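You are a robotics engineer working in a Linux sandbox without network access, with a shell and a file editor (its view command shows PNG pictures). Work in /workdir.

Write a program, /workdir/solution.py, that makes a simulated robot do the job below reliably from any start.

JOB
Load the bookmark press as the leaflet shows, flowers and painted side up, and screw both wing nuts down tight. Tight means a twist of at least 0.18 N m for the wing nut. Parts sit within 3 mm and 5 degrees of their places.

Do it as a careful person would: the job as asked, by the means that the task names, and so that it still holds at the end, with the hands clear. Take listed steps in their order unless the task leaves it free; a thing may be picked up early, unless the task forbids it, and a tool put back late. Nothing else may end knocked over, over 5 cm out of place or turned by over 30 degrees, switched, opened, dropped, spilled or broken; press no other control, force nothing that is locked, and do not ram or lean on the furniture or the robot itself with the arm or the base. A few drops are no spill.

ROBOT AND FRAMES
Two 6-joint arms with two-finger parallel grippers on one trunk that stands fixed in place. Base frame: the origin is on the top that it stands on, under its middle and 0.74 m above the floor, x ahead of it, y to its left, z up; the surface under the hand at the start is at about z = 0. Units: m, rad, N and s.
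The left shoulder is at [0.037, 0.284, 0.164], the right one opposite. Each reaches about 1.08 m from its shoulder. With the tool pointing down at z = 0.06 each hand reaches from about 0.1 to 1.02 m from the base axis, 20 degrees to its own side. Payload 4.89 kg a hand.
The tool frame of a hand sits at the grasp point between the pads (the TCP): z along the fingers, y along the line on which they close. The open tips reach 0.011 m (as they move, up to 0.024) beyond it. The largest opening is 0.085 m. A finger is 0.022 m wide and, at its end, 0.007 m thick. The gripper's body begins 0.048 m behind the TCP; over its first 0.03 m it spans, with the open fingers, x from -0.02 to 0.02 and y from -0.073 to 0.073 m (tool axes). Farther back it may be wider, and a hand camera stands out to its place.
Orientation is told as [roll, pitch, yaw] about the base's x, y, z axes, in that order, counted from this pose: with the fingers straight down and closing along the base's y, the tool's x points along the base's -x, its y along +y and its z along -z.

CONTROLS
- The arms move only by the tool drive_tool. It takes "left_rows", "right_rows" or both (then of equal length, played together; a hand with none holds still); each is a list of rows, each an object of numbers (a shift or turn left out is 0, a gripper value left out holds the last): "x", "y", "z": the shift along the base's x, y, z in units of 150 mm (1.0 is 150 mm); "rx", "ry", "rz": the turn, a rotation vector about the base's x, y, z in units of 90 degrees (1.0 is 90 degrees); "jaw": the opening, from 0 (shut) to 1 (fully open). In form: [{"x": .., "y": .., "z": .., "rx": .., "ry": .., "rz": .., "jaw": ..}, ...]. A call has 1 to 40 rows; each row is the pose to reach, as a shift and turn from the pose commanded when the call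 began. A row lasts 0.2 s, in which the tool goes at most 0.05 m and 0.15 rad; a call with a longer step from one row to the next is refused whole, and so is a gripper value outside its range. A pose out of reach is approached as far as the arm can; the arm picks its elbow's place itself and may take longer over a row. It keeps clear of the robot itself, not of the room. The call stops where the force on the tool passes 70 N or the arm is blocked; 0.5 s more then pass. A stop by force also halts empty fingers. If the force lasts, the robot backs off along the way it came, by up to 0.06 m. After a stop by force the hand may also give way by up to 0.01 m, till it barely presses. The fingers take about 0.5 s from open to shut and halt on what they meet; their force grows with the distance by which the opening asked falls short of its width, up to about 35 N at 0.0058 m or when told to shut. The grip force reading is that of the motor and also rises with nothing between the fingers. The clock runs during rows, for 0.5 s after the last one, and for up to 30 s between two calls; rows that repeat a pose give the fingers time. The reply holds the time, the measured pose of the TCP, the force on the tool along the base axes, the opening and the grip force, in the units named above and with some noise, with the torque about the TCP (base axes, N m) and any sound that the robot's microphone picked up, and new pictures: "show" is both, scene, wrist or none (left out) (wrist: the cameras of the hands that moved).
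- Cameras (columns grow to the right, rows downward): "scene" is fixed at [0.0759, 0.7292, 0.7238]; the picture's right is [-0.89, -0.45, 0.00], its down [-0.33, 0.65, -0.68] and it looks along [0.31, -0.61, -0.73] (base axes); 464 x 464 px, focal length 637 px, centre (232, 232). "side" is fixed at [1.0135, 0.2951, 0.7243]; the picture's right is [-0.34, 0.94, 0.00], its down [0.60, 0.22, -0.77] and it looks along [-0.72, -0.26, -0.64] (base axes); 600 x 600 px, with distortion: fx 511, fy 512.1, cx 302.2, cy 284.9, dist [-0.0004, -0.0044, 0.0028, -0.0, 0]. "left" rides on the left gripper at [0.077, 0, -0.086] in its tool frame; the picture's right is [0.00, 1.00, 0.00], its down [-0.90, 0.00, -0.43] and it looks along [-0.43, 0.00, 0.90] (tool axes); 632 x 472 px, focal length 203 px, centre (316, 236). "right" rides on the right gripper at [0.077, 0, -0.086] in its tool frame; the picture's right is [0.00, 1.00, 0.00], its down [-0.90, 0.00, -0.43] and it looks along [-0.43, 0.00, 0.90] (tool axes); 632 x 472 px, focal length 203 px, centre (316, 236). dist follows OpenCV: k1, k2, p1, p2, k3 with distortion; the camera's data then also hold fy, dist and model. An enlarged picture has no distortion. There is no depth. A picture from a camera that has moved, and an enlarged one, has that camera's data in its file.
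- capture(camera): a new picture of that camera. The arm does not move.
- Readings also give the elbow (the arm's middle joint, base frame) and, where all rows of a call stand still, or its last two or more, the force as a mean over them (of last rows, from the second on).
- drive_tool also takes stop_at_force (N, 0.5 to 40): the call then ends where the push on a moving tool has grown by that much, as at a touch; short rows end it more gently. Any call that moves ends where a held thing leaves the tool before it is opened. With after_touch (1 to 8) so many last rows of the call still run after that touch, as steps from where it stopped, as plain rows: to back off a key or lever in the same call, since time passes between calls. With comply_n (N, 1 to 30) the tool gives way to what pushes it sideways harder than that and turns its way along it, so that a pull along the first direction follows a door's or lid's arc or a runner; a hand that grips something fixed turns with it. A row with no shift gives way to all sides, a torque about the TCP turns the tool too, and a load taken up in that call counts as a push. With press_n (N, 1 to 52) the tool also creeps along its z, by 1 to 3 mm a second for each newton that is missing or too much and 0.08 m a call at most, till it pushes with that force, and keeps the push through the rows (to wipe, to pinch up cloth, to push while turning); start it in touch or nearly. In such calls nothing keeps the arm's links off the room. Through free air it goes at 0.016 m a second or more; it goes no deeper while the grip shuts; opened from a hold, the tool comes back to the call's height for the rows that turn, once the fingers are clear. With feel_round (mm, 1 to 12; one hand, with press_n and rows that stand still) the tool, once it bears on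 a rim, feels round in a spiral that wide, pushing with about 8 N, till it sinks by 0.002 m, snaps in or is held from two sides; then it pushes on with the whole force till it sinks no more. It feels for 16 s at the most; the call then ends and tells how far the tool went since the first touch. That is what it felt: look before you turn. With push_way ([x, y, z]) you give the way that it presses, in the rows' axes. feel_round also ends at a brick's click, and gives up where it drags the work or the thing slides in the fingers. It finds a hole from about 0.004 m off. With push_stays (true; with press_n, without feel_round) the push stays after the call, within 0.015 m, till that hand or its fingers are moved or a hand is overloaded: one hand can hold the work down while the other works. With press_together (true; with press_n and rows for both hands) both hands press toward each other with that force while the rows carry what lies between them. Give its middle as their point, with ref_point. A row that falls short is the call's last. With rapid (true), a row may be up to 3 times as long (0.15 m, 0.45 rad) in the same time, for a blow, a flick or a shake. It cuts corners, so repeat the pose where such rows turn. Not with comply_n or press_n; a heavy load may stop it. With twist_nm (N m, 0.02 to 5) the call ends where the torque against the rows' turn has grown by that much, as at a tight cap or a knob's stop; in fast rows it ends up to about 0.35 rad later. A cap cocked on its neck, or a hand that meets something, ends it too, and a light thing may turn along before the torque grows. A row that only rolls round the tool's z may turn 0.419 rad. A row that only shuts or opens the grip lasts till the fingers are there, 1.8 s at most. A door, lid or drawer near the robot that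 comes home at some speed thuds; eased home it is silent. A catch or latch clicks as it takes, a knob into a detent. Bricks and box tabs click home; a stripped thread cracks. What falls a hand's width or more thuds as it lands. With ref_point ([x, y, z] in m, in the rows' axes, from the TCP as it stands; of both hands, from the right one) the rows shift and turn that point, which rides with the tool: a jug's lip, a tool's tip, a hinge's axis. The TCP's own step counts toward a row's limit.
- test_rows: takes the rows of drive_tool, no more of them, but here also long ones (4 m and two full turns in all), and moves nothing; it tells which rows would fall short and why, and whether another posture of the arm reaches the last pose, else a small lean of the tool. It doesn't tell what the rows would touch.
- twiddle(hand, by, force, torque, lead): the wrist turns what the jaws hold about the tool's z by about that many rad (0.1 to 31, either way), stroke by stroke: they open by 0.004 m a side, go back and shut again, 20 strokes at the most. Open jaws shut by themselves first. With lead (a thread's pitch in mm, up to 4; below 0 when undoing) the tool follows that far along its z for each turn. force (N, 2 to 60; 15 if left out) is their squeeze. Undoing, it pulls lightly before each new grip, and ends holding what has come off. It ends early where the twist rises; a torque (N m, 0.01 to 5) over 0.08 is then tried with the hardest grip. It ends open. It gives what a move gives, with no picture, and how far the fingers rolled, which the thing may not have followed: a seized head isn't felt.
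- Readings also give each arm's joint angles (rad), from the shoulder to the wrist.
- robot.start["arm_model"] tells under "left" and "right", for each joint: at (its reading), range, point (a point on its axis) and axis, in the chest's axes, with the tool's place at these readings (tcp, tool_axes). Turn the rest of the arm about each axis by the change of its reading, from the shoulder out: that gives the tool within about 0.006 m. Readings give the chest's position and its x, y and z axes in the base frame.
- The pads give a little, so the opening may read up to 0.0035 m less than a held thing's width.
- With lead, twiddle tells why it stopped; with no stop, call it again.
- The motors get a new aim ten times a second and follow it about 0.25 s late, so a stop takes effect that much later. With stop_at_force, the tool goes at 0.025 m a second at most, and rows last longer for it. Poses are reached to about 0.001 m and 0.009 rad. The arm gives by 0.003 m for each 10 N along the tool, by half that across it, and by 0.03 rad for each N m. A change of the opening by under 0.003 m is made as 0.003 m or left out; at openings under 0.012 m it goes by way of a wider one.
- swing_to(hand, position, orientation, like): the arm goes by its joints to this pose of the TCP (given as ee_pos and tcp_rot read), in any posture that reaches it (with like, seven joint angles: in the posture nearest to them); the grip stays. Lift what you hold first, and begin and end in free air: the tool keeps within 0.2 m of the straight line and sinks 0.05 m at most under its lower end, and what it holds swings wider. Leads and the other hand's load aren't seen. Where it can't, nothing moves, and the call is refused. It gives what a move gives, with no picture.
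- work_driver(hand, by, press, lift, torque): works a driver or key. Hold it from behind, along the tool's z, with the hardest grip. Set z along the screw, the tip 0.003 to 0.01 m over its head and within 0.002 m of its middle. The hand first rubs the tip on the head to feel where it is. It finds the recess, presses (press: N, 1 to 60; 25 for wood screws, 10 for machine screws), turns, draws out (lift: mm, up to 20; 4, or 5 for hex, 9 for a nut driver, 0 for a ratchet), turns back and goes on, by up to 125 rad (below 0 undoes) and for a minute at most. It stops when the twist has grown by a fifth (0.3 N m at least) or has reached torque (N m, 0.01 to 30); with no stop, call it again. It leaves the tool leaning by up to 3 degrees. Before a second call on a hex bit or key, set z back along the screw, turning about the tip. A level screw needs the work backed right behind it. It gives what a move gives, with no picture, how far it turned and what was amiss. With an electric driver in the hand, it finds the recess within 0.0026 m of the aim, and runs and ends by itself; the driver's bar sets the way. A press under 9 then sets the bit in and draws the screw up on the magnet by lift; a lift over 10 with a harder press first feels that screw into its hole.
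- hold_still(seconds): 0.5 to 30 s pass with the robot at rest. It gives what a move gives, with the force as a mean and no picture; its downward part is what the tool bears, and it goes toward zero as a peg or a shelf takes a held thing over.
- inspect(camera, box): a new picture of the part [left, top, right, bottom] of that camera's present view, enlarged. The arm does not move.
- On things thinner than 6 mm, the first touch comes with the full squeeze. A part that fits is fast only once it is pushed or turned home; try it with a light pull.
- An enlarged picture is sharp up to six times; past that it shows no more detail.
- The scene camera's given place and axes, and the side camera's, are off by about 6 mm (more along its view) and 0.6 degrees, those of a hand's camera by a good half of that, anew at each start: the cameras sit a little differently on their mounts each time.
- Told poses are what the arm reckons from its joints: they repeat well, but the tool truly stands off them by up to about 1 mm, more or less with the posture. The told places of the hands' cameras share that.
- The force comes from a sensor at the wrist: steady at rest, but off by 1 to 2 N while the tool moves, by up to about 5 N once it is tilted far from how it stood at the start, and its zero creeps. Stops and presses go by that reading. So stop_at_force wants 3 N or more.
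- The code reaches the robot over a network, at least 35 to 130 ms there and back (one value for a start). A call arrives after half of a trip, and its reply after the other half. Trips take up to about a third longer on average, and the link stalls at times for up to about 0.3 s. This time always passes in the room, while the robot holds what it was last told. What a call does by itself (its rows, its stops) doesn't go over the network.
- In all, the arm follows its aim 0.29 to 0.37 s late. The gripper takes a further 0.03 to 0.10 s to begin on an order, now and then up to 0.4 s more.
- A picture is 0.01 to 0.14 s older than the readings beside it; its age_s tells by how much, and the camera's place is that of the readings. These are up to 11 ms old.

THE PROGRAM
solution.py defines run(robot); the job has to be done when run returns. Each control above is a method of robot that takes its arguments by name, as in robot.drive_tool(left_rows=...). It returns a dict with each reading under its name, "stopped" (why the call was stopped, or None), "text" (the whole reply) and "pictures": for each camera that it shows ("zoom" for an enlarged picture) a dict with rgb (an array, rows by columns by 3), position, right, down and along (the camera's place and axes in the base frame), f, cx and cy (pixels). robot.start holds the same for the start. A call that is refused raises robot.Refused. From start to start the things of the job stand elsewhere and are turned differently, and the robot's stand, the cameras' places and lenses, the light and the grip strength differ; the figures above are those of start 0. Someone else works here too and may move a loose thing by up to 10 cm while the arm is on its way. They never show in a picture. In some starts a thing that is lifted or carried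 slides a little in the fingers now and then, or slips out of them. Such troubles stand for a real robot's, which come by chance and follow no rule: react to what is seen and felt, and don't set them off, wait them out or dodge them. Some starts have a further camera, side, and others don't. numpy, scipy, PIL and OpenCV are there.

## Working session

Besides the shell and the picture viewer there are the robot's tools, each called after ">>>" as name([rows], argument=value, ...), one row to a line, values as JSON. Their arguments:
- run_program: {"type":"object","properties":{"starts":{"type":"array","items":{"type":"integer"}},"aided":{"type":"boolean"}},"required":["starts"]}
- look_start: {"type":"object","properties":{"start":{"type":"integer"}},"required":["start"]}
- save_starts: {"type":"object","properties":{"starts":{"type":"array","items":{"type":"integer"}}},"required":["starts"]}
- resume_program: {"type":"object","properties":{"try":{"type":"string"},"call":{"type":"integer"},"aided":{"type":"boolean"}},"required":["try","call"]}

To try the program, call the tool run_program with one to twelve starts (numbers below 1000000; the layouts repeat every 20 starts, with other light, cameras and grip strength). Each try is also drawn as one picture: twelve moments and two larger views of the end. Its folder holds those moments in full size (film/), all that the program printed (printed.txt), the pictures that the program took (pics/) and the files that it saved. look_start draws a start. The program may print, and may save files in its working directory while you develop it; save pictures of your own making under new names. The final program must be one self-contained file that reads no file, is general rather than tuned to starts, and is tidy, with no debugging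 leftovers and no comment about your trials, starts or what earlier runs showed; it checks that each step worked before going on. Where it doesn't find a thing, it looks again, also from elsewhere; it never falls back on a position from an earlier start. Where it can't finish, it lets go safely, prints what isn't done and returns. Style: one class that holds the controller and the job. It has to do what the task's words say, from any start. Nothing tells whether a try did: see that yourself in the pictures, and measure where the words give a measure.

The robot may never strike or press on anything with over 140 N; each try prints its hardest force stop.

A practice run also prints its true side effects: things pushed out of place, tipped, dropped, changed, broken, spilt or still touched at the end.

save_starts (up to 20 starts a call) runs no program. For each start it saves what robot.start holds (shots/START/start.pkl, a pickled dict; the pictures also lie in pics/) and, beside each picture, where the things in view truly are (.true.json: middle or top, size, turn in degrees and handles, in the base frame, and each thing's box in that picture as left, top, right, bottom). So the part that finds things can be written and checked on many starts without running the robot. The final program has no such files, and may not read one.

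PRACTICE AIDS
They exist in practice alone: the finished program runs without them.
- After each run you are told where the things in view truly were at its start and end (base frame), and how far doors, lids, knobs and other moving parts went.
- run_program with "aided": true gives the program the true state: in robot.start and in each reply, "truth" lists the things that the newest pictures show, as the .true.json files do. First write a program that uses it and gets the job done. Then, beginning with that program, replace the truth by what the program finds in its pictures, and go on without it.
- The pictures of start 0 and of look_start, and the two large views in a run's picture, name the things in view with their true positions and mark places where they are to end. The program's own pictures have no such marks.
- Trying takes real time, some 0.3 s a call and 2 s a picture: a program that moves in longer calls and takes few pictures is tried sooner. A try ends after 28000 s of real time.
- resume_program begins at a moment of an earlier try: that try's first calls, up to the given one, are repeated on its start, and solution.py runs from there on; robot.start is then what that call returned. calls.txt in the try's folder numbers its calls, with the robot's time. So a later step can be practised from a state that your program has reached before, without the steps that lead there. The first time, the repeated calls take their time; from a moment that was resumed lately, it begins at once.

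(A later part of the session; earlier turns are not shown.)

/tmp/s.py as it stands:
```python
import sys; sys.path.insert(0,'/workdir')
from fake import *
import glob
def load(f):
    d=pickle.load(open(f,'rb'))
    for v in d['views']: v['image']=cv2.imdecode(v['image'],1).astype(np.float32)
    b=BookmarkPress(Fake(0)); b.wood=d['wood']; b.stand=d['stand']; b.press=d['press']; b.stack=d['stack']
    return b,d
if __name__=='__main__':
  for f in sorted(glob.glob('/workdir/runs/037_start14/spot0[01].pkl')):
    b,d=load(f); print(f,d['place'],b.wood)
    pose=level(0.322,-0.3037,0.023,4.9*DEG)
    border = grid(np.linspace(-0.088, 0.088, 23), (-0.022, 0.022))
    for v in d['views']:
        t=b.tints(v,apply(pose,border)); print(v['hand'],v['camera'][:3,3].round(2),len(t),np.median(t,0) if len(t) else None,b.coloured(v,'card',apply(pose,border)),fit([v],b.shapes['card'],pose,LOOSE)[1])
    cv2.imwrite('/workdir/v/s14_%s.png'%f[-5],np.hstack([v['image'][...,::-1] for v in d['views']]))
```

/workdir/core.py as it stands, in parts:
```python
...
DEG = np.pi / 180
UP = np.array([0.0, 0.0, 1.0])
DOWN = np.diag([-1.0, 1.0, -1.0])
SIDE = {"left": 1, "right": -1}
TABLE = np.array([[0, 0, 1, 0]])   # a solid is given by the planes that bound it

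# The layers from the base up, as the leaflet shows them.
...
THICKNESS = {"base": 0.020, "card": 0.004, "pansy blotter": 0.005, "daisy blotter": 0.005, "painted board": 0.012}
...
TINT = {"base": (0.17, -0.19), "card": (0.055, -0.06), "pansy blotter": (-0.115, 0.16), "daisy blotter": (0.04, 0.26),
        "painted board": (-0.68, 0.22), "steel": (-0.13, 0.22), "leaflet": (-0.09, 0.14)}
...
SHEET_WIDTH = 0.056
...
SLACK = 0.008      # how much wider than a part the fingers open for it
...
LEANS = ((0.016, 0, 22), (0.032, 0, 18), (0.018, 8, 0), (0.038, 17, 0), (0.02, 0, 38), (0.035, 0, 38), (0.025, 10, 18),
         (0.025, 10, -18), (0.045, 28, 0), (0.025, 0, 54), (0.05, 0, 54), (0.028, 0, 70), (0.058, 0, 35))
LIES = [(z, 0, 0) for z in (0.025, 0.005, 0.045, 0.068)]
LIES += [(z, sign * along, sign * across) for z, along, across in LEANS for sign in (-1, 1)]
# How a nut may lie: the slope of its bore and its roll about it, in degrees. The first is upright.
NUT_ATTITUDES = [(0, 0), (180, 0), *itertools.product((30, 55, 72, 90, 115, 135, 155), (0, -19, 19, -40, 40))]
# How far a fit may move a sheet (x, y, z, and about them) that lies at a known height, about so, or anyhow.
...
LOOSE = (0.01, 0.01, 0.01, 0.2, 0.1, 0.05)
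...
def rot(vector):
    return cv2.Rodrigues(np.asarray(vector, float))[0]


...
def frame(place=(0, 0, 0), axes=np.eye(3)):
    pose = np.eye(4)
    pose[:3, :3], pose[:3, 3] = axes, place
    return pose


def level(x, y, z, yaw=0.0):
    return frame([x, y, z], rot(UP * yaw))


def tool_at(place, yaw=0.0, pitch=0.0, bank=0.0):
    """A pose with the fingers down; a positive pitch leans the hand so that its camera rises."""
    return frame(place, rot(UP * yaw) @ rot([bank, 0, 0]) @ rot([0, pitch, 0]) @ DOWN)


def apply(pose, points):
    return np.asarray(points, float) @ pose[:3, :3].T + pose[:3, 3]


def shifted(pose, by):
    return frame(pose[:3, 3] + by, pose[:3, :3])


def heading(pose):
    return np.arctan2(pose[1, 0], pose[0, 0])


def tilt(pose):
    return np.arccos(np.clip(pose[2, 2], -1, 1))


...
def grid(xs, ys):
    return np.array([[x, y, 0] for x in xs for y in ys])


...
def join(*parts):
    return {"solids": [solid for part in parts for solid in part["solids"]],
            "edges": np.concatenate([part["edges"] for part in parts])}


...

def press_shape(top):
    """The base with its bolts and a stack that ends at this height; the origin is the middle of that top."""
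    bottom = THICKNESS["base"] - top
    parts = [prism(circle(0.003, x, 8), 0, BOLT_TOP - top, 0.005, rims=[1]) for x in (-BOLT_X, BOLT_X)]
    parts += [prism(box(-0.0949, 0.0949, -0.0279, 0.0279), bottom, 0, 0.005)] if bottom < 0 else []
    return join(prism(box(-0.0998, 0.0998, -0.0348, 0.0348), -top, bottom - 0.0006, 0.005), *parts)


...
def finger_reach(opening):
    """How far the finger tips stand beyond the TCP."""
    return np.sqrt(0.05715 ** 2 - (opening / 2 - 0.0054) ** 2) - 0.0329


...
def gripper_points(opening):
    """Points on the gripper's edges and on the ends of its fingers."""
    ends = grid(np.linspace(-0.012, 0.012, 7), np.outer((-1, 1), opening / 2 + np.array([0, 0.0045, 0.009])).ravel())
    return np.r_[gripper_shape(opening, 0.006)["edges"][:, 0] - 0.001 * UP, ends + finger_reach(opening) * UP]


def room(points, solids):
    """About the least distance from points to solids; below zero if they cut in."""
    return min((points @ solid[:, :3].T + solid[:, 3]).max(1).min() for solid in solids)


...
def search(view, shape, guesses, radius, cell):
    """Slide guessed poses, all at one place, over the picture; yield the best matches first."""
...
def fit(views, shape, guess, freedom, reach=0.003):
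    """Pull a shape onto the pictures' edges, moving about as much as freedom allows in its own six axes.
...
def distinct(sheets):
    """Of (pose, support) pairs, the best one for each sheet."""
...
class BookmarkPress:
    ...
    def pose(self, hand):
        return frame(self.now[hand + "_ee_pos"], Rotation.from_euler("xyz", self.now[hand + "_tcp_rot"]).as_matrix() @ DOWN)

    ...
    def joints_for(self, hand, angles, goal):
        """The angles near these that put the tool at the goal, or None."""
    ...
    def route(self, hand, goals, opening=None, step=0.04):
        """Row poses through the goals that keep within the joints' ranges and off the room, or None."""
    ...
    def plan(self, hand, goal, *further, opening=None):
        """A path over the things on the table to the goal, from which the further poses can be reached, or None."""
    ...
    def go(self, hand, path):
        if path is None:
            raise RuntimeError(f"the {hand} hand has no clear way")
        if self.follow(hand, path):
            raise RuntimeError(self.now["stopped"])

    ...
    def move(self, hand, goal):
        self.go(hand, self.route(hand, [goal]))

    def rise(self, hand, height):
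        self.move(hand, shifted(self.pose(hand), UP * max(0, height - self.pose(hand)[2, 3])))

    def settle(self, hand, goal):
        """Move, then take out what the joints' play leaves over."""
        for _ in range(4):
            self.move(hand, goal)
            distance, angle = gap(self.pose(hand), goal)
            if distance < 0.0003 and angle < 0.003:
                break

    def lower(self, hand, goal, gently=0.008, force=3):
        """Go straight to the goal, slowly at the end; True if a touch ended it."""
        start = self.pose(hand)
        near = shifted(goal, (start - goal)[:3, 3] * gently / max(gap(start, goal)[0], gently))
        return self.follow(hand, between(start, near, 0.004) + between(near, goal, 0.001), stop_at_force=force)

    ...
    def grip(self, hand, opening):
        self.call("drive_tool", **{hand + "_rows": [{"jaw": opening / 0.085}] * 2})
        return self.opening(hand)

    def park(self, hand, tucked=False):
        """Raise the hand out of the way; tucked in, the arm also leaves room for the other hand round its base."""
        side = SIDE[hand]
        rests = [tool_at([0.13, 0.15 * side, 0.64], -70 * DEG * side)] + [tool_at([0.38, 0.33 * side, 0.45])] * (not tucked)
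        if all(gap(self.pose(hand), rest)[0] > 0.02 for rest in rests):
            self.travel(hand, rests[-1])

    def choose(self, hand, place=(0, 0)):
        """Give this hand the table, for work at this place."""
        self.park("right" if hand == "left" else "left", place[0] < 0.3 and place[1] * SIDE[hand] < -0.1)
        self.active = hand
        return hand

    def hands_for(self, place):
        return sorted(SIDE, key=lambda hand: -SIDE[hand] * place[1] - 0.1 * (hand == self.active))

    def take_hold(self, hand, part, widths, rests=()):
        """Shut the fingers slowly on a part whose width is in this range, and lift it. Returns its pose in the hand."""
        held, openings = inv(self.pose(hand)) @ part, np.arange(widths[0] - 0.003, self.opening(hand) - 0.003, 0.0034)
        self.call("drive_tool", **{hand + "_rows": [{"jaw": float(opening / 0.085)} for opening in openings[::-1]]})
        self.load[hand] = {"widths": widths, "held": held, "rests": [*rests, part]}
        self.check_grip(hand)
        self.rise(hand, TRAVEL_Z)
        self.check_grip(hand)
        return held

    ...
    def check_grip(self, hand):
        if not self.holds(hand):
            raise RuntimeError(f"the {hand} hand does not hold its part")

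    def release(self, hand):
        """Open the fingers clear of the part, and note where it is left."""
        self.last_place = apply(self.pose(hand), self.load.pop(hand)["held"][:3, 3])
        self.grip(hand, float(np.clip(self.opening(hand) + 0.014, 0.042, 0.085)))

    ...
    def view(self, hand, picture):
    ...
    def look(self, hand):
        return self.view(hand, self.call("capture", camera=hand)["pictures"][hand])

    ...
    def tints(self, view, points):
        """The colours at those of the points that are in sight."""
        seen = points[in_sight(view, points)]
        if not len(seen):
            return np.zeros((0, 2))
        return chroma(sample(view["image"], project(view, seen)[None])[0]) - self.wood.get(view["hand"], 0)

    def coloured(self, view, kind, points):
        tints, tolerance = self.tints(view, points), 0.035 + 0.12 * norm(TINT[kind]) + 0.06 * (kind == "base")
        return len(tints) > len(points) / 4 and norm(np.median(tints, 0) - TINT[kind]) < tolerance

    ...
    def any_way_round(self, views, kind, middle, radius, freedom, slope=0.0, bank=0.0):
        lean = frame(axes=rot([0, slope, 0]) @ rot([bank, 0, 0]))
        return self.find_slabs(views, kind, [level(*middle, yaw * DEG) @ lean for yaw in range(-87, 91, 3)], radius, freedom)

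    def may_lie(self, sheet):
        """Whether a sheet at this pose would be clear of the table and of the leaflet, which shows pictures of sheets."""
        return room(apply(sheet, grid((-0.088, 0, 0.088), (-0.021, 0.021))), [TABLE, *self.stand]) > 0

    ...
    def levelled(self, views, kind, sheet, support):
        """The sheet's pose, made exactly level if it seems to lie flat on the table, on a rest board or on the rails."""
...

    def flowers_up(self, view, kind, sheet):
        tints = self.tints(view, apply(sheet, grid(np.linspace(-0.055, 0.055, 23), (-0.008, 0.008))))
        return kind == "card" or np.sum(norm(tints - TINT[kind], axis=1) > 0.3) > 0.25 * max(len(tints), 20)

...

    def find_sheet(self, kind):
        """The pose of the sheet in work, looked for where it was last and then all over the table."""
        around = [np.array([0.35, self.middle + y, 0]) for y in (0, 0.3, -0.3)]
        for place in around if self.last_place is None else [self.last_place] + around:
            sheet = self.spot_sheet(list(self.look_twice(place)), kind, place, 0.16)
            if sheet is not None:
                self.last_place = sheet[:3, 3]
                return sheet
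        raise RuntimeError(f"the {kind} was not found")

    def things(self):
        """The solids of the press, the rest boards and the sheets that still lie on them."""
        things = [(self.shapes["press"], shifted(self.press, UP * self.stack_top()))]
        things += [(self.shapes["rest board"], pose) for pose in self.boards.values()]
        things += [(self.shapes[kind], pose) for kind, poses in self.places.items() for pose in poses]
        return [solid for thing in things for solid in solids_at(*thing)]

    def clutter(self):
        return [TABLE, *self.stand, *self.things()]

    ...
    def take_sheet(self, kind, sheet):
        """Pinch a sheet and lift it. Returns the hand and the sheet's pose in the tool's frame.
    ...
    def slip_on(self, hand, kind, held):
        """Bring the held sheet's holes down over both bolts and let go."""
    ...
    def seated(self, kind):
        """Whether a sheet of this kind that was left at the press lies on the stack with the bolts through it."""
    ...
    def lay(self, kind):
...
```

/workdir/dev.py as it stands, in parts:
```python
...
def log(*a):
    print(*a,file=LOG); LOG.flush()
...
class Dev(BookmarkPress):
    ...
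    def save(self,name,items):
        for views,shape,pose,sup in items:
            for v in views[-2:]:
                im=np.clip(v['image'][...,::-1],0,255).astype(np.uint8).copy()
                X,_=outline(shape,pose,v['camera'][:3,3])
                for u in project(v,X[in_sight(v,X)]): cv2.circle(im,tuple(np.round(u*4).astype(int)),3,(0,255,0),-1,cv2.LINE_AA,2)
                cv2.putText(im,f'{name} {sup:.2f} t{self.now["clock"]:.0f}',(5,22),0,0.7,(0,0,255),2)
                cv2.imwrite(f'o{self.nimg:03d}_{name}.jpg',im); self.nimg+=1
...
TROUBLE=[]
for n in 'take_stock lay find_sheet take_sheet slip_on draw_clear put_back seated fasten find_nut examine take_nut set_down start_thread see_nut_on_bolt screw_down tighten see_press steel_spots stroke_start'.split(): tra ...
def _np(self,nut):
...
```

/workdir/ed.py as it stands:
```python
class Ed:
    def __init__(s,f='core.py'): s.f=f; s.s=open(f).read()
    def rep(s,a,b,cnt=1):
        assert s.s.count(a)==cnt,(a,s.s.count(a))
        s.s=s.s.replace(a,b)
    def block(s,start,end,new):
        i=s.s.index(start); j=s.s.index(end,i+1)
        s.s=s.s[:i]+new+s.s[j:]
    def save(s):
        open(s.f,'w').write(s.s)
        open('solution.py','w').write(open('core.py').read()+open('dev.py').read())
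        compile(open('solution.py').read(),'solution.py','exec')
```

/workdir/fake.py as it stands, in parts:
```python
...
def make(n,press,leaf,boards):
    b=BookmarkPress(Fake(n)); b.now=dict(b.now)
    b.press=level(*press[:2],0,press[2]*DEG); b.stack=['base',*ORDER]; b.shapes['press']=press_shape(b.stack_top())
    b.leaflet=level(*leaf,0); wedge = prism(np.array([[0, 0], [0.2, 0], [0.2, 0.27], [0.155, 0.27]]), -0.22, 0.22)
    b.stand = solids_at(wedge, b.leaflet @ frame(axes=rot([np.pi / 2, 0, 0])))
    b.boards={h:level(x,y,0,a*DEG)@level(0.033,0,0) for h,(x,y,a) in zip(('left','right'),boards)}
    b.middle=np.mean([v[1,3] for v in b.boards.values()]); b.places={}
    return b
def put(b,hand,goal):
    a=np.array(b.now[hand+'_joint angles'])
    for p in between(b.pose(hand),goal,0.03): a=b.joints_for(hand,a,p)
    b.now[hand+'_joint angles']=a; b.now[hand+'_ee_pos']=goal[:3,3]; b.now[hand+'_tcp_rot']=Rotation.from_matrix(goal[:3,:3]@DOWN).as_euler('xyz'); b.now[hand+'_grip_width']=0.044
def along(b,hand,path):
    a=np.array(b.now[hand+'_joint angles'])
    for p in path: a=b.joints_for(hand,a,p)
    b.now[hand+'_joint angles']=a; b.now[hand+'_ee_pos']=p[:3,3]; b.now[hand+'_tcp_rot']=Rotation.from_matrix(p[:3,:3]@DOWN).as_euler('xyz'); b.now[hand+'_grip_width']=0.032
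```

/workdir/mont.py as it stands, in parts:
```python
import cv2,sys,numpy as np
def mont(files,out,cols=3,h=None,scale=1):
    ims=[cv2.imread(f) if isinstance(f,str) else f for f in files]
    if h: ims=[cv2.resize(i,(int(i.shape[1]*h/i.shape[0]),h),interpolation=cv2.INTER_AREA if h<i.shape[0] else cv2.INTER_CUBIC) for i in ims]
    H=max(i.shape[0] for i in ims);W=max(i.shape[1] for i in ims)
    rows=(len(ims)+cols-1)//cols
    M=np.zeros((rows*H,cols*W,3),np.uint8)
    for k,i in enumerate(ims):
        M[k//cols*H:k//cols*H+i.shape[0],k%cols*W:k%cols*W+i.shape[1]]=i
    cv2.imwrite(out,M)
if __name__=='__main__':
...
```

View /workdir/runs/041_start215/film.png

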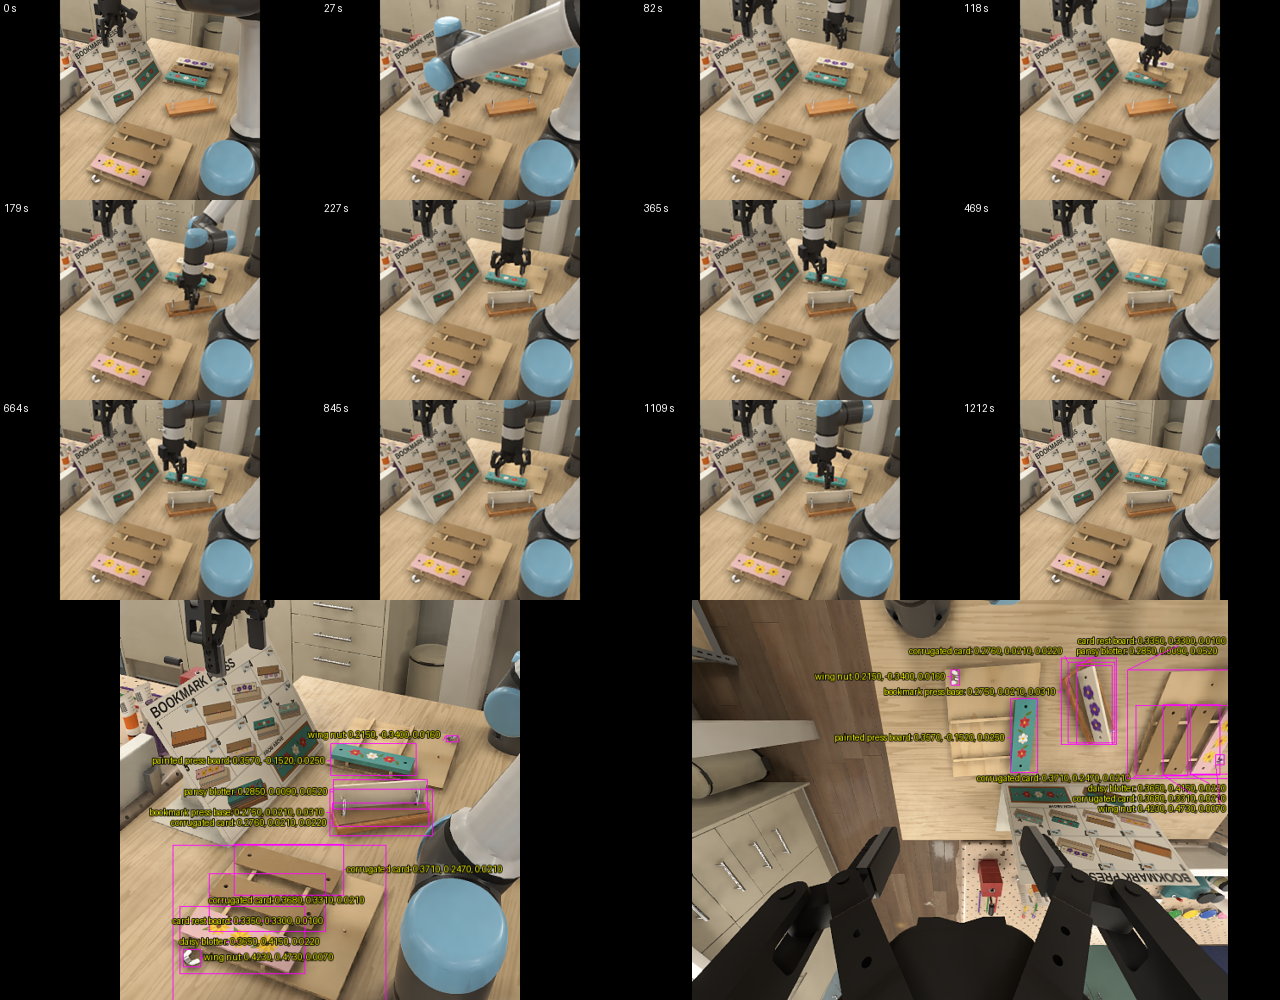

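```bash
cd /workdir && cat > sl.py <<'E'
import re,glob,sys
n=0
for f in sorted(glob.glob('runs/0[2-9]*/log.txt')):
    L=open(f).read().split('\n'); kind=None
    for i,l in enumerate(L):
        s=l.strip()
        m=re.match(r'[\d.]+ lay (.*)',s)
        if m: kind=m.group(1)
        if ' fasten' in s: break
        if s.startswith('. ') and 'left the tool' in s:
            p=re.search(r'\[[-\d., ]+\]',s[s.index('left the tool'):]).group(0)
            t=[x.strip()[6:] for x in L[i:i+9] if 'TRUTH' in x and kind.split()[0] in x]
            print(f.split('/')[1][:11],kind[:5],[round(v*100) for v in eval(p)],re.sub(r'^[a-z ]+','',t[0]) if t else '-')
E
python3 sl.py | awk '{k=$2$3$4$5$6$7$8; if(!(k in s)){s[k]=1; print}}' | cut -c1-70 | pr -2 -t -w 150 | head -50
```

```text
020_start0 card [33, 3, 12] (0.32, 0.021, 0.022) -36.0 0		   038_start15 card [29, 0, 12] (0.311, -0.02, 0.019) -36.0 10
021_start0 paint [35, -10, 12] (0.358, -0.119, 0.016) -3.0 22		   038_start15 card [28, 2, 12] (0.275, -0.002, 0.031) -6.0 0
023_start0 card [35, 33, 12] (0.348, 0.321, 0.021) -13.0 0		   038_start15 card [29, 1, 12] (0.296, -0.001, 0.03) -10.0 18
023_start0 card [33, 5, 9] (0.312, 0.084, 0.023) 18.0 52		   038_start15 card [29, 0, 12] (0.292, 0.012, 0.031) -31.0 0
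024_start2 daisy [39, 10, 12] (0.379, 0.17, 0.011) 12.0 18		   038_start2 pansy [38, 3, 12] (0.38, 0.034, 0.027) -32.0 0
025_start6 card [35, -3, 12] (0.326, -0.051, 0.022) -54.0 0		   039_start13 card [33, 7, 8] (0.332, 0.079, 0.04) -82.0 0
025_start6 card [32, 11, 12] (0.311, 0.095, 0.002) 14.0 0		   039_start13 paint [33, -5, 12] (0.313, -0.111, 0.02) 17.0 32
025_start6 paint [32, -19, 12] (0.359, -0.192, 0.016) 3.0 158		   040_start9 pansy [28, -7, 12] (0.273, -0.002, 0.003) -3.0 0
025_start8 pansy [29, -18, 8] (0.279, -0.181, 0.014) 25.0 24		   040_start9 card [27, -4, 12] (0.258, -0.05, 0.031) 93.0 0
025_start8 pansy [29, -18, 4] (0.281, -0.184, 0.013) 24.0 22		   040_start9 card [27, -4, 12] (0.274, -0.057, 0.031) -124.0 0
030_start9 pansy [27, -4, 12] (0.265, -0.085, 0.027) 85.0 0		   041_start21 card [33, -13, 12] (0.341, -0.184, 0.032) -17.0 11
033_start9 card [27, -4, 12] (0.292, -0.093, 0.022) 72.0 0		   041_start21 pansy [28, 2, 9] (0.281, 0.006, 0.052) 31.0 90
033_start9 daisy [28, 3, 12] (0.299, 0.058, 0.016) 55.0 8		   041_start21 pansy [36, -4, 12] (0.356, -0.029, 0.027) 6.0 0
035_start14 pansy [28, 0, 9] (0.272, -0.002, 0.048) 26.0 13		   041_start21 daisy [38, 34, 12] (0.372, 0.343, 0.022) 3.0 0
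037_start14 paint [32, -22, 12] (0.318, -0.216, 0.025) -3.0 0		   041_start9 pansy [27, -5, 12] (0.27, -0.113, 0.023) 79.0 12
037_start15 card [29, 0, 12] (0.268, -0.019, 0.04) -57.0 0
```

```bash
cd /workdir && grep -n "158" runs/025_start6/log.txt | grep TRUTH | head -2; ls runs/025_start6/*.pkl 2>/dev/null | head -3; cat > t4.py <<'E'
import sys; sys.path.insert(0,'/tmp')
from s import *
ims=[]
for k in range(4):
    b,d=load(f'runs/041_start215/spot0{k}.pkl')
    ims.append(np.hstack([v['image'][:330,60:570,::-1] for v in d['views']]))
cv2.imwrite('v/m.png',np.vstack([np.hstack(ims[:2]),np.hstack(ims[2:])]))
E
python3 t4.py; python3 mont.py v/m2.png 2 400 runs/025_start6/film/11_*.png $(ls runs/025_start6/pics/*_right.png | sort -t/ -k4 -n | tail -1)
```

```text
473:       TRUTH painted press board (0.359, -0.192, 0.016) 3.0 158[ WARN:0@0.389] global loadsave.cpp:1063 imwrite_ Unsupported depth image for selected encoder is fallbacked to CV_8U.
```

View /workdir/v/m.png

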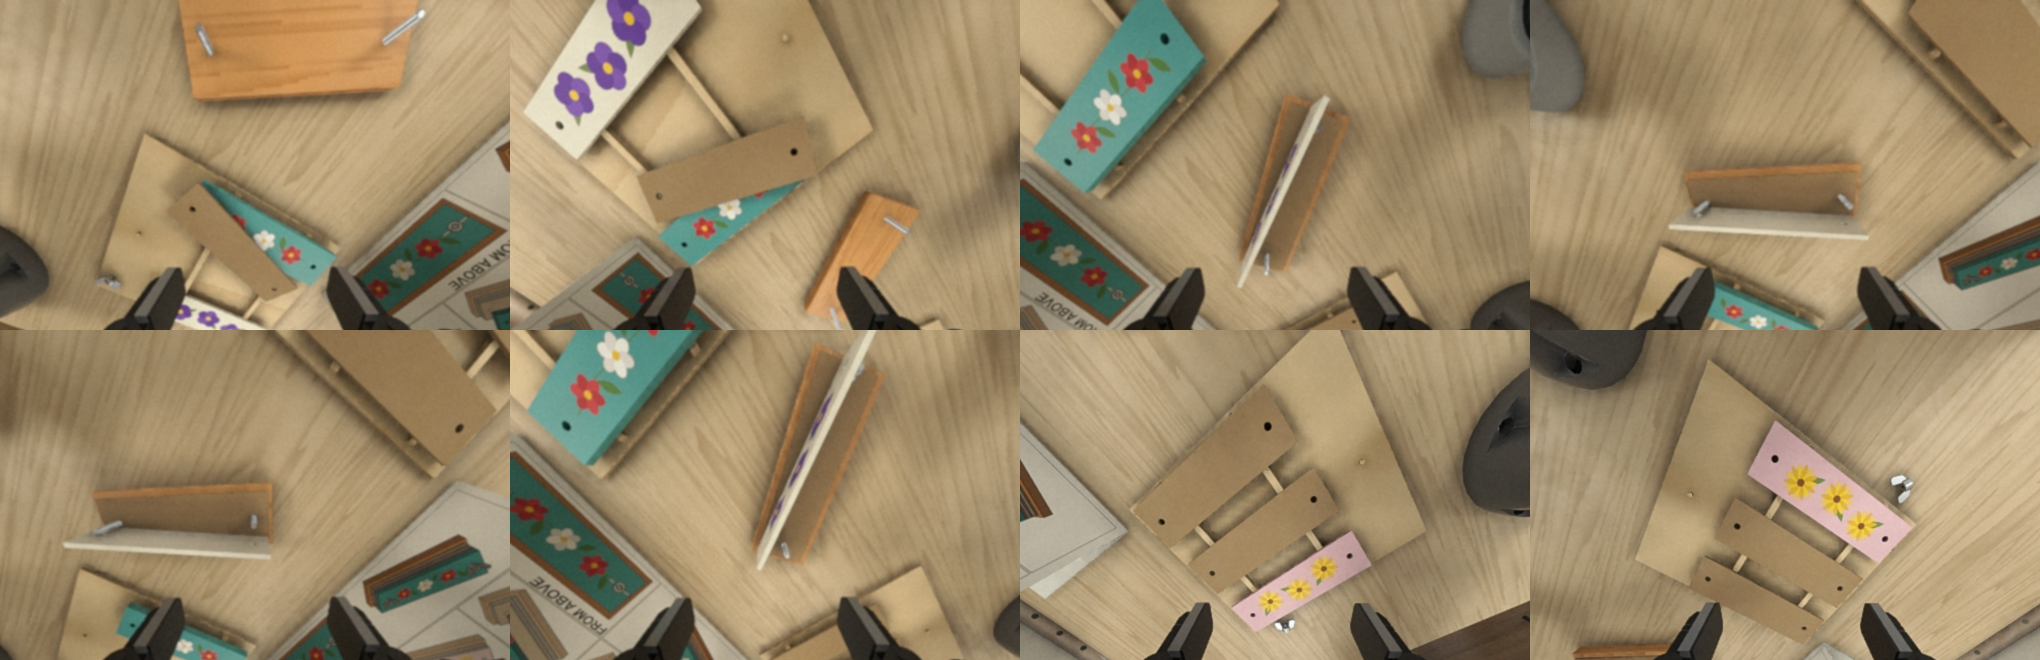

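View /workdir/v/m2.png

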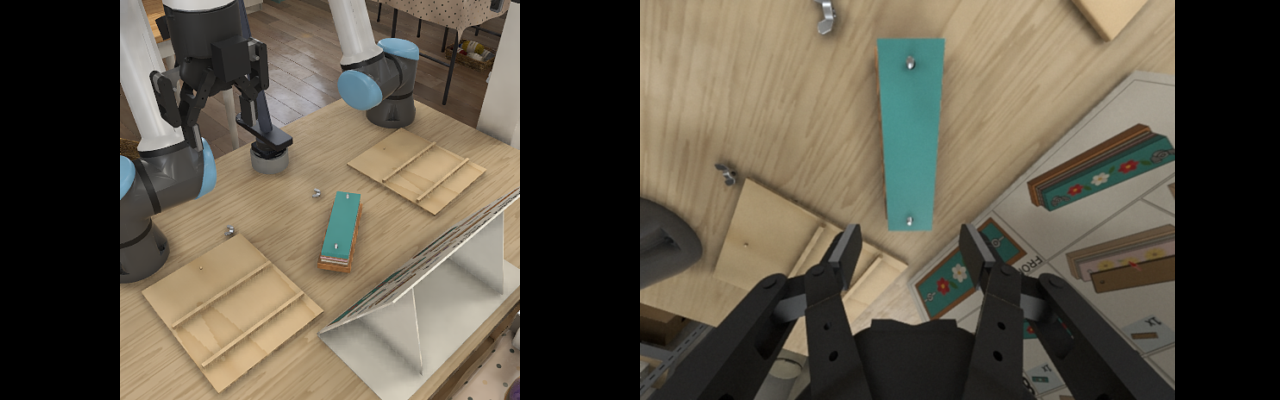

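```bash
cd /workdir && cat > t4.py <<'E'
import sys; sys.path.insert(0,'/tmp')
from s import *
import time
border = grid(np.linspace(-0.088, 0.088, 23), (-0.022, 0.022))
for k in (1,2,4,5):
    b,d=load(f'runs/041_start215/spot0{k}.pkl'); kind=d['kind']
    true=level(0.281,0.006,0.052,31*DEG)@frame(axes=rot([np.pi/2,0,0]))@frame([0,0,0.0025])
    print(k,d['place'].round(3),[ (np.median(b.tints(v,apply(true,border)),0).round(2), b.coloured(v,kind,apply(true,border))) for v in d['views']], round(fit(d['views'],b.shapes[kind],true,LOOSE)[1],2))
    for z,bank in ((0.052,90),(0.052,-90),(0.028,90),(0.028,-90),(0.05,54),(0.028,70)):
        t=time.time(); m=b.any_way_round(d['views'],kind,(*d['place'][:2],z),0.16,LOOSE,0,bank*DEG)
        print('  ',z,bank,[((p[:3,3]*1000).round(),round(heading(p)/DEG),round(np.arctan2(p[2,1],p[2,2])/DEG),round(s,2)) for p,s in m if p[0,3]<0.45],round(time.time()-t,1))
E
python3 t4.py 2>&1 | sed 's/array//g;s/np.float64//g' | cut -c1-200; sed -n 1031,1098p core.py
```

```text
numpy/_core/fromnumeric.py:3860: RuntimeWarning: Mean of empty slice.
  return _methods._mean(a, axis=axis, dtype=dtype,
numpy/_core/_methods.py:136: RuntimeWarning: invalid value encountered in divide
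  ret = um.true_divide(
1 [0.273 0.019 0.077] [(([-0.06,  0.16], dtype=float32), np.True_), (([-0.1 ,  0.16], dtype=float32), np.True_)] 0.65
   0.052 90 [(([282.,   4.,  52.]), 31, 90, (0.65))] 0.5
   0.052 -90 [(([280.,   8.,  52.]), 31, -90, (0.7))] 0.6
   0.028 90 [] 0.4
   0.028 -90 [] 0.6
   0.05 54 [] 0.5
   0.028 70 [] 0.4
2 [0.35  0.048 0.   ] [(([-0.09,  0.15], dtype=float32), np.True_), (([-0.07,  0.15], dtype=float32), np.True_)] 0.69
   0.052 90 [(([282.,   4.,  52.]), 31, 90, (0.69))] 0.4
   0.052 -90 [(([280.,   8.,  52.]), 31, -90, (0.72))] 0.4
   0.028 90 [(([284.,  -5.,  29.]), 31, 93, (0.52))] 0.5
   0.028 -90 [(([266.,  -9.,  30.]), 31, -87, (0.51))] 0.4
   0.05 54 [] 0.5
   0.028 70 [] 0.4
4 [ 0.35  -0.252  0.   ] [(([nan, nan]), False), (([-0.07,  0.14], dtype=float32), False)] 0.64
   0.052 90 [] 0.5
   0.052 -90 [] 0.4
   0.028 90 [] 0.5
   0.028 -90 [] 0.4
   0.05 54 [] 0.5
   0.028 70 [] 0.5
5 [0.273 0.019 0.077] [(([-0.06,  0.16], dtype=float32), np.True_), (([-0.1 ,  0.16], dtype=float32), np.True_)] 0.67
   0.052 90 [(([282.,   4.,  52.]), 31, 90, (0.66))] 0.5
   0.052 -90 [(([279.,   8.,  52.]), 31, -90, (0.7))] 0.6
   0.028 90 [] 0.5
   0.028 -90 [(([271.,  -9.,  26.]), 32, -87, (0.47))] 0.5
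   0.05 54 [] 0.5
   0.028 70 [(([293., -15.,  31.]), 31, 66, (0.48))] 0.4
    def see_held_sheet(self, view, kind, held):
        """The held sheet's pose in the tool's frame, measured anew. It is added to what blocks the view."""
        hand, shape = view["hand"], self.shapes[kind]
        self.check_grip(hand)
        tool, freedom = self.pose(hand), (0.005, 0.002, 0.003, 0.06, 0.05, 0.01)
        sheet, support = fit([view], shape, tool @ held, freedom)
        if support < 0.55:
            slides = itertools.product(np.arange(-0.03, 0.031, 0.005), (0, 0.004, -0.004), np.arange(-16, 17, 4) * DEG)
            sheet, support = max((fit([view], shape, tool @ held @ frame([x, 0, z], rot([0, pitch, 0])), freedom)
                                  for x, z, pitch in slides), key=lambda result: result[1])
        if support < 0.45:
            raise RuntimeError(f"the {kind} is not seen in the hand")
        zooms = [self.magnify(view, apply(sheet, [end * BOLT_X, 0, 0]), 0.07) for end in (-1, 1)]
        sheet = fit([view] + zooms, shape, sheet, freedom, 0.001)[0]
        view["solids"] = view["solids"] + solids_at(shape, sheet)
        return inv(tool) @ sheet

    def slip_on(self, hand, kind, held):
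        """Bring the held sheet's holes down over both bolts and let go."""
        def crosswise():
            yaw = heading(self.press) - np.copysign(np.pi / 2, heading(self.press))
            return tool_at(apply(level(*self.press[:2, 3], TRAVEL_Z, yaw), [0.03, 0, 0]), yaw)

        def tool_for(clearance):
            return shifted(self.press, UP * (BOLT_TOP + clearance + THICKNESS[kind])) @ inv(held)

        for attempt in range(4):
            heights = (0.1,) * (attempt > 1) + (0, 0, 0.1, 0, 0.18, 0)
            (rear, front), held = self.sight_bolts(hand, crosswise, (-1, 1),
                                                   lambda view: self.see_held_sheet(view, kind, held), heights)
            if abs(norm(front - rear) - 2 * BOLT_X) > 0.003:
                continue
            self.press = level(*(rear + front)[:2] / 2, 0, np.arctan2(*(front - rear)[1::-1]))
            self.travel(hand, tool_for(0.008))
            held = self.see_held_sheet(self.look(hand), kind, held)
            self.settle(hand, tool_for(0.003))
            self.lower(hand, tool_for(-0.008), 0.011, force=4)
            self.check_grip(hand)
            if self.pose(hand)[2, 3] < tool_for(-0.0055)[2, 3]:
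                tips = apply(tool_for(0), finger_corners(SHEET_WIDTH))[:, 2].min()
                self.lower(hand, tool_for(self.stack_top() + 0.0015 - min(tips, BOLT_TOP)), 0.002, force=6)
                if self.see_bolt(self.look(hand), -1) is not None:
                    self.release(hand)
                    return
        raise RuntimeError(f"the {kind} did not go onto the bolts")

    def seated(self, kind):
        """Whether a sheet of this kind that was left at the press lies on the stack with the bolts through it."""
        if self.last_place is None or norm(self.last_place[:2] - self.press[:2, 3]) > 0.05:
            return False
        hand = self.choose(self.active)
        self.travel(hand, tool_at(apply(self.press, [0.04, 0, 0.15]), heading(self.press)))
        view, top = self.look(hand), shifted(self.press, UP * (self.stack_top() + THICKNESS[kind]))
        corners = [grid(x * np.linspace(0.06, 0.088, 8), (y * 0.019, y * 0.023)) for x in (-1, 1) for y in (-1, 1)]
        return (all(self.coloured(view, kind, apply(top, corner)) for corner in corners)
                and all(self.see_bolt(view, end) is not None for end in (-1, 1)))

    def lay(self, kind):
        if not self.seated(kind):
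            hand, held = self.take_sheet(kind, self.find_sheet(kind))
            if abs(held[0, 3]) > 0.03 or abs(held[2, 1]) > 0.08:
                raise RuntimeError(f"the {kind} has to be taken anew, squarely and in its middle")
            self.slip_on(hand, kind, held)
            if not self.seated(kind):
                raise RuntimeError(f"the {kind} does not lie on the stack")
        self.stack.append(kind)
        self.shapes["press"] = press_shape(self.stack_top())
```

```bash
cd /workdir && cp core.py v/core_041.py && cat > e1.py <<'E'
from ed import Ed
e=Ed()
e.rep('''LIES += [(z, sign * along, sign * across) for z, along, across in LEANS for sign in (-1, 1)]
''','''LIES += [(z, sign * along, sign * across) for z, along, across in LEANS for sign in (-1, 1)]
LIES += [(z, 0, 90) for z in (0.028, 0.04, 0.052, 0.064)]
''')
e.rep('''def press_shape(top):''','''def turned_over(kind, sheet):
    """The pose of the same sheet with its other side counted as the top."""
    return sheet @ frame(-THICKNESS[kind] * UP, rot([np.pi, 0, 0]))


def press_shape(top):''')
e.rep("np.arange(widths[0] - 0.003, self.opening","np.arange(max(0, widths[0] - 0.003), self.opening")
e.block('''    def flowers_up(self, view, kind, sheet):''','''    def find_sheet(self, kind):''','''    def flower_side(self, views, kind, sheet):
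        """The sheet's pose with the flowers' side as its top, or None if no view shows either side."""
        sides = sorted((sheet, turned_over(kind, sheet)), key=tilt)
        if kind == "card":
            return sides[0]
        for side, other in (sides, sides[::-1]):
            face = apply(side, grid(np.linspace(-0.055, 0.055, 23), (-0.008, 0.008)))
            tints = [self.tints(view, face) for view in views if apply(inv(side), view["camera"][:3, 3])[2] > 0.01]
            shares = [np.mean(norm(seen - TINT[kind], axis=1) > 0.3) for seen in tints if len(seen) > 20]
            if shares:
                return side if max(shares) > 0.2 else other
        return None

    def spot_sheet(self, views, kind, place, radius):
        """The pose of the sheet of this kind that is nearest to a place, however it lies, or None."""
        def possible(pose, support):
            afloat = room(apply(pose, self.shapes[kind]["edges"][:, 0]), [TABLE, *self.things()])
            face = self.flower_side(views, kind, pose)
            return self.may_lie(pose) and afloat < 0.012 and face is not None and (support > 0.56 or tilt(face) < 75 * DEG)

        found = []
        for z, slope, bank in LIES:
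            matches = self.any_way_round(views, kind, (*place[:2], z), radius, LOOSE, slope * DEG, bank * DEG)
            found = distinct(found + [match for match in matches if possible(*match)])
            if any(support > 0.62 and norm(pose[:2, 3] - place[:2]) < 0.05 for pose, support in found):
                break
        found.sort(key=lambda sheet: norm(sheet[0][:2, 3] - place[:2]) - 0.3 * sheet[1])
        return self.flower_side(views, kind, self.levelled(views, kind, *found[0])) if found else None

''')
e.rep('''    def see_held_sheet(self, view, kind, held):''','''    def take_by_faces(self, kind, sheet):
        """Pinch a sheet that stands on edge, so that it can be let down onto its back. False if there is no room."""
        place, up, thickness = sheet[:3, 3], np.sign(sheet[2, 1]), THICKNESS[kind]
        opening, foot = thickness + 2 * SLACK, frame([0, -up * SHEET_WIDTH / 2, -thickness])
        rests = [rails @ level(0, 0, 0, turn) @ foot @ frame(axes=rot([up * 50 * DEG, 0, 0])) @ inv(foot)
                 for rails in self.free_rails for turn in (0, np.pi)]
        tips = sheet @ frame([0, up * 0.016, -thickness / 2], rot([up * np.pi / 2, 0, 0]))
        for hand, turn in itertools.product(self.hands_for(place), (0, np.pi)):
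            tool = tips @ level(0, 0, -finger_reach(opening), turn)
            if room(apply(tool, gripper_points(opening)), self.clutter()) < 0:
                continue
            path = self.plan(self.choose(hand, place), tool @ frame(-0.035 * UP), tool, opening=opening)
            if path:
                self.grip(hand, opening)
                self.go(hand, path)
                self.lower(hand, tool, 0.02)
                self.take_hold(hand, sheet, (0.0015, thickness + 0.003), rests)
                self.rise(hand, 0.18)
                return True
        return False

    def hand_over(self, giver, kind, held):
        """Pass a sheet that is held by its back to the other hand, which takes it by its face and holds it level."""
        taker, held = OTHER[giver], self.see_held_sheet(self.look(giver), kind, held)
        tips = apply(held, [np.sign(held[0, 0]) * 0.075, 0, -THICKNESS[kind] / 2])
        pinch = frame(tips, rot([0, 220 * DEG, 0])) @ frame(-finger_reach(SHEET_WIDTH) * UP)
        self.grip(taker, 0.075)
        self.rise(giver, 0.22)
        for x, yaw in itertools.product((0.32, 0.36, 0.28), np.array([90, 105, 75]) * DEG * SIDE[giver]):
            offer = tool_at([x, self.middle, 0.22], yaw, 70 * DEG)
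            take, turned = offer @ pinch, tool_at(apply(offer, tips) + 0.02 * UP, yaw, 40 * DEG)
            path = self.plan(giver, offer, offer @ frame(-0.05 * UP))
            if path and self.route(taker, [take @ frame(-0.05 * UP), take, turned]):
                break
        else:
            raise RuntimeError(f"the hands cannot meet to turn the {kind} over")
        self.go(giver, path)
        self.check_grip(giver)
        self.move(taker, take @ frame(-0.05 * UP))
        self.settle(taker, self.pose(giver) @ pinch)
        face = turned_over(kind, self.pose(giver) @ held)
        self.take_hold(taker, face, (SHEET_WIDTH - 0.004, SHEET_WIDTH + 0.004), self.free_rails)
        self.release(giver)
        self.move(giver, offer @ frame(-0.05 * UP))
        self.move(self.choose(taker), turned)

    def see_held_sheet(self, view, kind, held):''')
e.block('''    def lay(self, kind):''','''            self.slip_on(hand, kind, held)''','''    def lay(self, kind):
        """Bring the next sheet onto the stack. One that is not held as it should be is put back on the rails first."""
        if not self.seated(kind):
            sheet = self.find_sheet(kind)
            if abs(sheet[2, 1]) > 0.87 and self.take_by_faces(kind, sheet):
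                raise RuntimeError(f"the {kind} has to be laid flat")
            hand, held = self.take_sheet(kind, min(sheet, turned_over(kind, sheet), key=tilt))
            if abs(held[0, 3]) > 0.03 or abs(held[2, 1]) > 0.08:
                raise RuntimeError(f"the {kind} has to be taken anew, squarely and in its middle")
            if sheet[2, 2] < 0:
                self.hand_over(hand, kind, held)
                raise RuntimeError(f"the {kind} has to be taken anew, face up")
''')
e.rep('''SIDE = {"left": 1, "right": -1}
''','''SIDE = {"left": 1, "right": -1}
OTHER = {"left": "right", "right": "left"}
''')
e.rep('''self.park("right" if hand == "left" else "left", place''','''self.park(OTHER[hand], place''')
e.save()
e=Ed('dev.py')
e.rep("take_sheet slip_on","take_sheet take_by_faces hand_over slip_on")
e.save()
E
python3 e1.py && python3 -c "import solution" && grep -n "slip_on(hand, kind, held)" core.py && cat > t2.py <<'E'
from fake import *
np.set_printoptions(precision=2,suppress=True,linewidth=150)
for s,press,leaf,boards in ((9,(0.27,-0.07,-2),(0.454,-0.05),((0.2936,0.237,2),(0.3047,-0.3345,0))),(16,(0.294,0.111,-37),(0.47,0.098),((0.278,0.3855,-4.4),(0.2737,-0.19,14))),(5,(0.29,0.06,-21),(0.518,0.01),((0.325,0.3125,9),(0.3355,-0.245,4)))):
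  for giver in SIDE:
    b=make(s,press,leaf,boards); taker=OTHER[giver]; kind='painted board'
    put(b,taker,tool_at([0.38,0.33*SIDE[taker],0.45])); put(b,giver,tool_at([0.33,0.25*SIDE[giver],0.22]))
    held=frame([0.008,0,0.005],DOWN)
    tips = apply(held, [np.sign(held[0, 0]) * 0.075, 0, -THICKNESS[kind] / 2])
    pinch = frame(tips, rot([0, 220 * DEG, 0])) @ frame(-finger_reach(SHEET_WIDTH) * UP)
    res=[];first=None
    for x, yaw in itertools.product((0.32, 0.36, 0.28), np.array([90, 105, 75]) * DEG * SIDE[giver]):
        offer = tool_at([x, b.middle, 0.22], yaw, 70 * DEG)
        take, turned = offer @ pinch, tool_at(apply(offer, tips) + 0.02 * UP, yaw, 40 * DEG)
        path = b.plan(giver, offer, offer @ frame(-0.05 * UP))
        r=b.route(taker, [take @ frame(-0.05 * UP), take, turned])
        res.append(f'{int(bool(path))}{int(bool(r))}')
        if path and r and first is None: first=(path,r,offer,take)
    print(s,giver,res)
    if first:
        path,r,offer,take=first
        for hand,pp in ((giver,path),(taker,r)):
            a=np.array(b.now[hand+'_joint angles']); mx=0; w=9
            for p in pp: n=b.joints_for(hand,a,p); mx=max(mx,np.abs(n-a).max()); a=n; w=min(w,abs(np.sin(a[5])))
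            print('   ',hand,len(pp),'max step',round(mx,2),'min sin wrist',round(w,2),a)
        along(b,taker,r); h=inv(take)@turned_over(kind,offer@held); ok=[]
        for side in SIDE:
            for y in (-0.084,0,0.084):
                rest=b.boards[side]@level(0,y,0.031)
                ok.append(''.join(str(int(bool(b.plan(taker,shifted(t,0.035*UP),t)))) for t in (rest@level(0,0,0,k)@inv(h) for k in (0,np.pi))))
        print('    rests',ok)
E
python3 t2.py
```

```text
1163:            self.slip_on(hand, kind, held)
9 left ['11', '11', '11', '11', '11', '11', '11', '11', '11']
    left 21 max step 0.22 min sin wrist 0.48 [0.36 0.18 0.   2.49 3.43 0.5  2.4 ]
    right 36 max step 0.25 min sin wrist 0.38 [ 0.84  0.15  0.    1.51  1.1   2.02 -0.6 ]
    rests ['10', '10', '10', '01', '01', '00']
9 right ['11', '11', '11', '11', '11', '11', '11', '01', '11']
    right 21 max step 0.16 min sin wrist 0.34 [ 0.04 -0.25  0.    2.63  2.49  0.35  1.69]
    left 36 max step 0.38 min sin wrist 0.34 [ 0.94  0.36  0.    1.22  0.99  1.96 -0.51]
    rests ['10', '01', '01', '10', '10', '10']
16 left ['11', '11', '11', '11', '11', '11', '11', '11', '11']
    left 21 max step 0.06 min sin wrist 0.38 [-0.17 -0.45  0.    2.56  1.69  0.39  1.11]
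    right 36 max step 0.28 min sin wrist 0.39 [ 0.99  0.49  0.    1.03  0.91  1.93 -0.47]
    rests ['10', '10', '10', '01', '00', '11']
16 right ['11', '11', '11', '11', '11', '11', '11', '11', '11']
    right 21 max step 0.19 min sin wrist 0.56 [0.5  0.3  0.   2.36 3.57 0.6  2.58]
    left 36 max step 0.24 min sin wrist 0.5 [ 0.77  0.03  0.    1.64  1.14  2.05 -0.67]
    rests ['00', '00', '01', '10', '10', '11']
5 left ['11', '11', '11', '11', '11', '11', '11', '01', '11']
    left 21 max step 0.19 min sin wrist 0.35 [ 0.08 -0.18  0.    2.63  2.66  0.36  1.8 ]
    right 36 max step 0.39 min sin wrist 0.34 [ 0.93  0.34  0.    1.26  1.    1.96 -0.52]
    rests ['10', '10', '10', '01', '00', '10']
5 right ['11', '11', '11', '11', '11', '11', '11', '11', '11']
    right 21 max step 0.22 min sin wrist 0.46 [0.33 0.15 0.   2.51 3.38 0.47 2.35]
    left 36 max step 0.29 min sin wrist 0.37 [ 0.85  0.17  0.    1.48  1.08  2.01 -0.59]
    rests ['00', '01', '01', '10', '10', '10']
```

```bash
cd /workdir && ls && wc -l core.py dev.py solution.py && ls runs | tail -20
```

```text
blur.py
cal0.py
cal1.py
core.py
data
dev.py
dr.py
dw.py
e1.py
ed.py
exp_drop.py
exp_drop2.py
exp_tuck.py
fake.py
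leaf.py
lg.py
lib0.py
lib1.py
log.txt
m0.py
mont.py
nl.py
nut.py
nuts20.py
pics
runs
shots
sl.py
solution.py
st.py
start0
t1.py
t2.py
t3.py
t4.py
t5.py
t6.py
t7.py
t8.py
t9.py
tests.txt
truth.py
v
vis.py
  1523 core.py
    97 dev.py
  1620 solution.py
  3240 total
038_start16
038_start2
038_start5
038_start6
039_start10
039_start13
039_start17
039_start19
040_start1
040_start11
040_start12
040_start4
040_start7
040_start9
041_start205
041_start206
041_start214
041_start215
041_start219
041_start9
```

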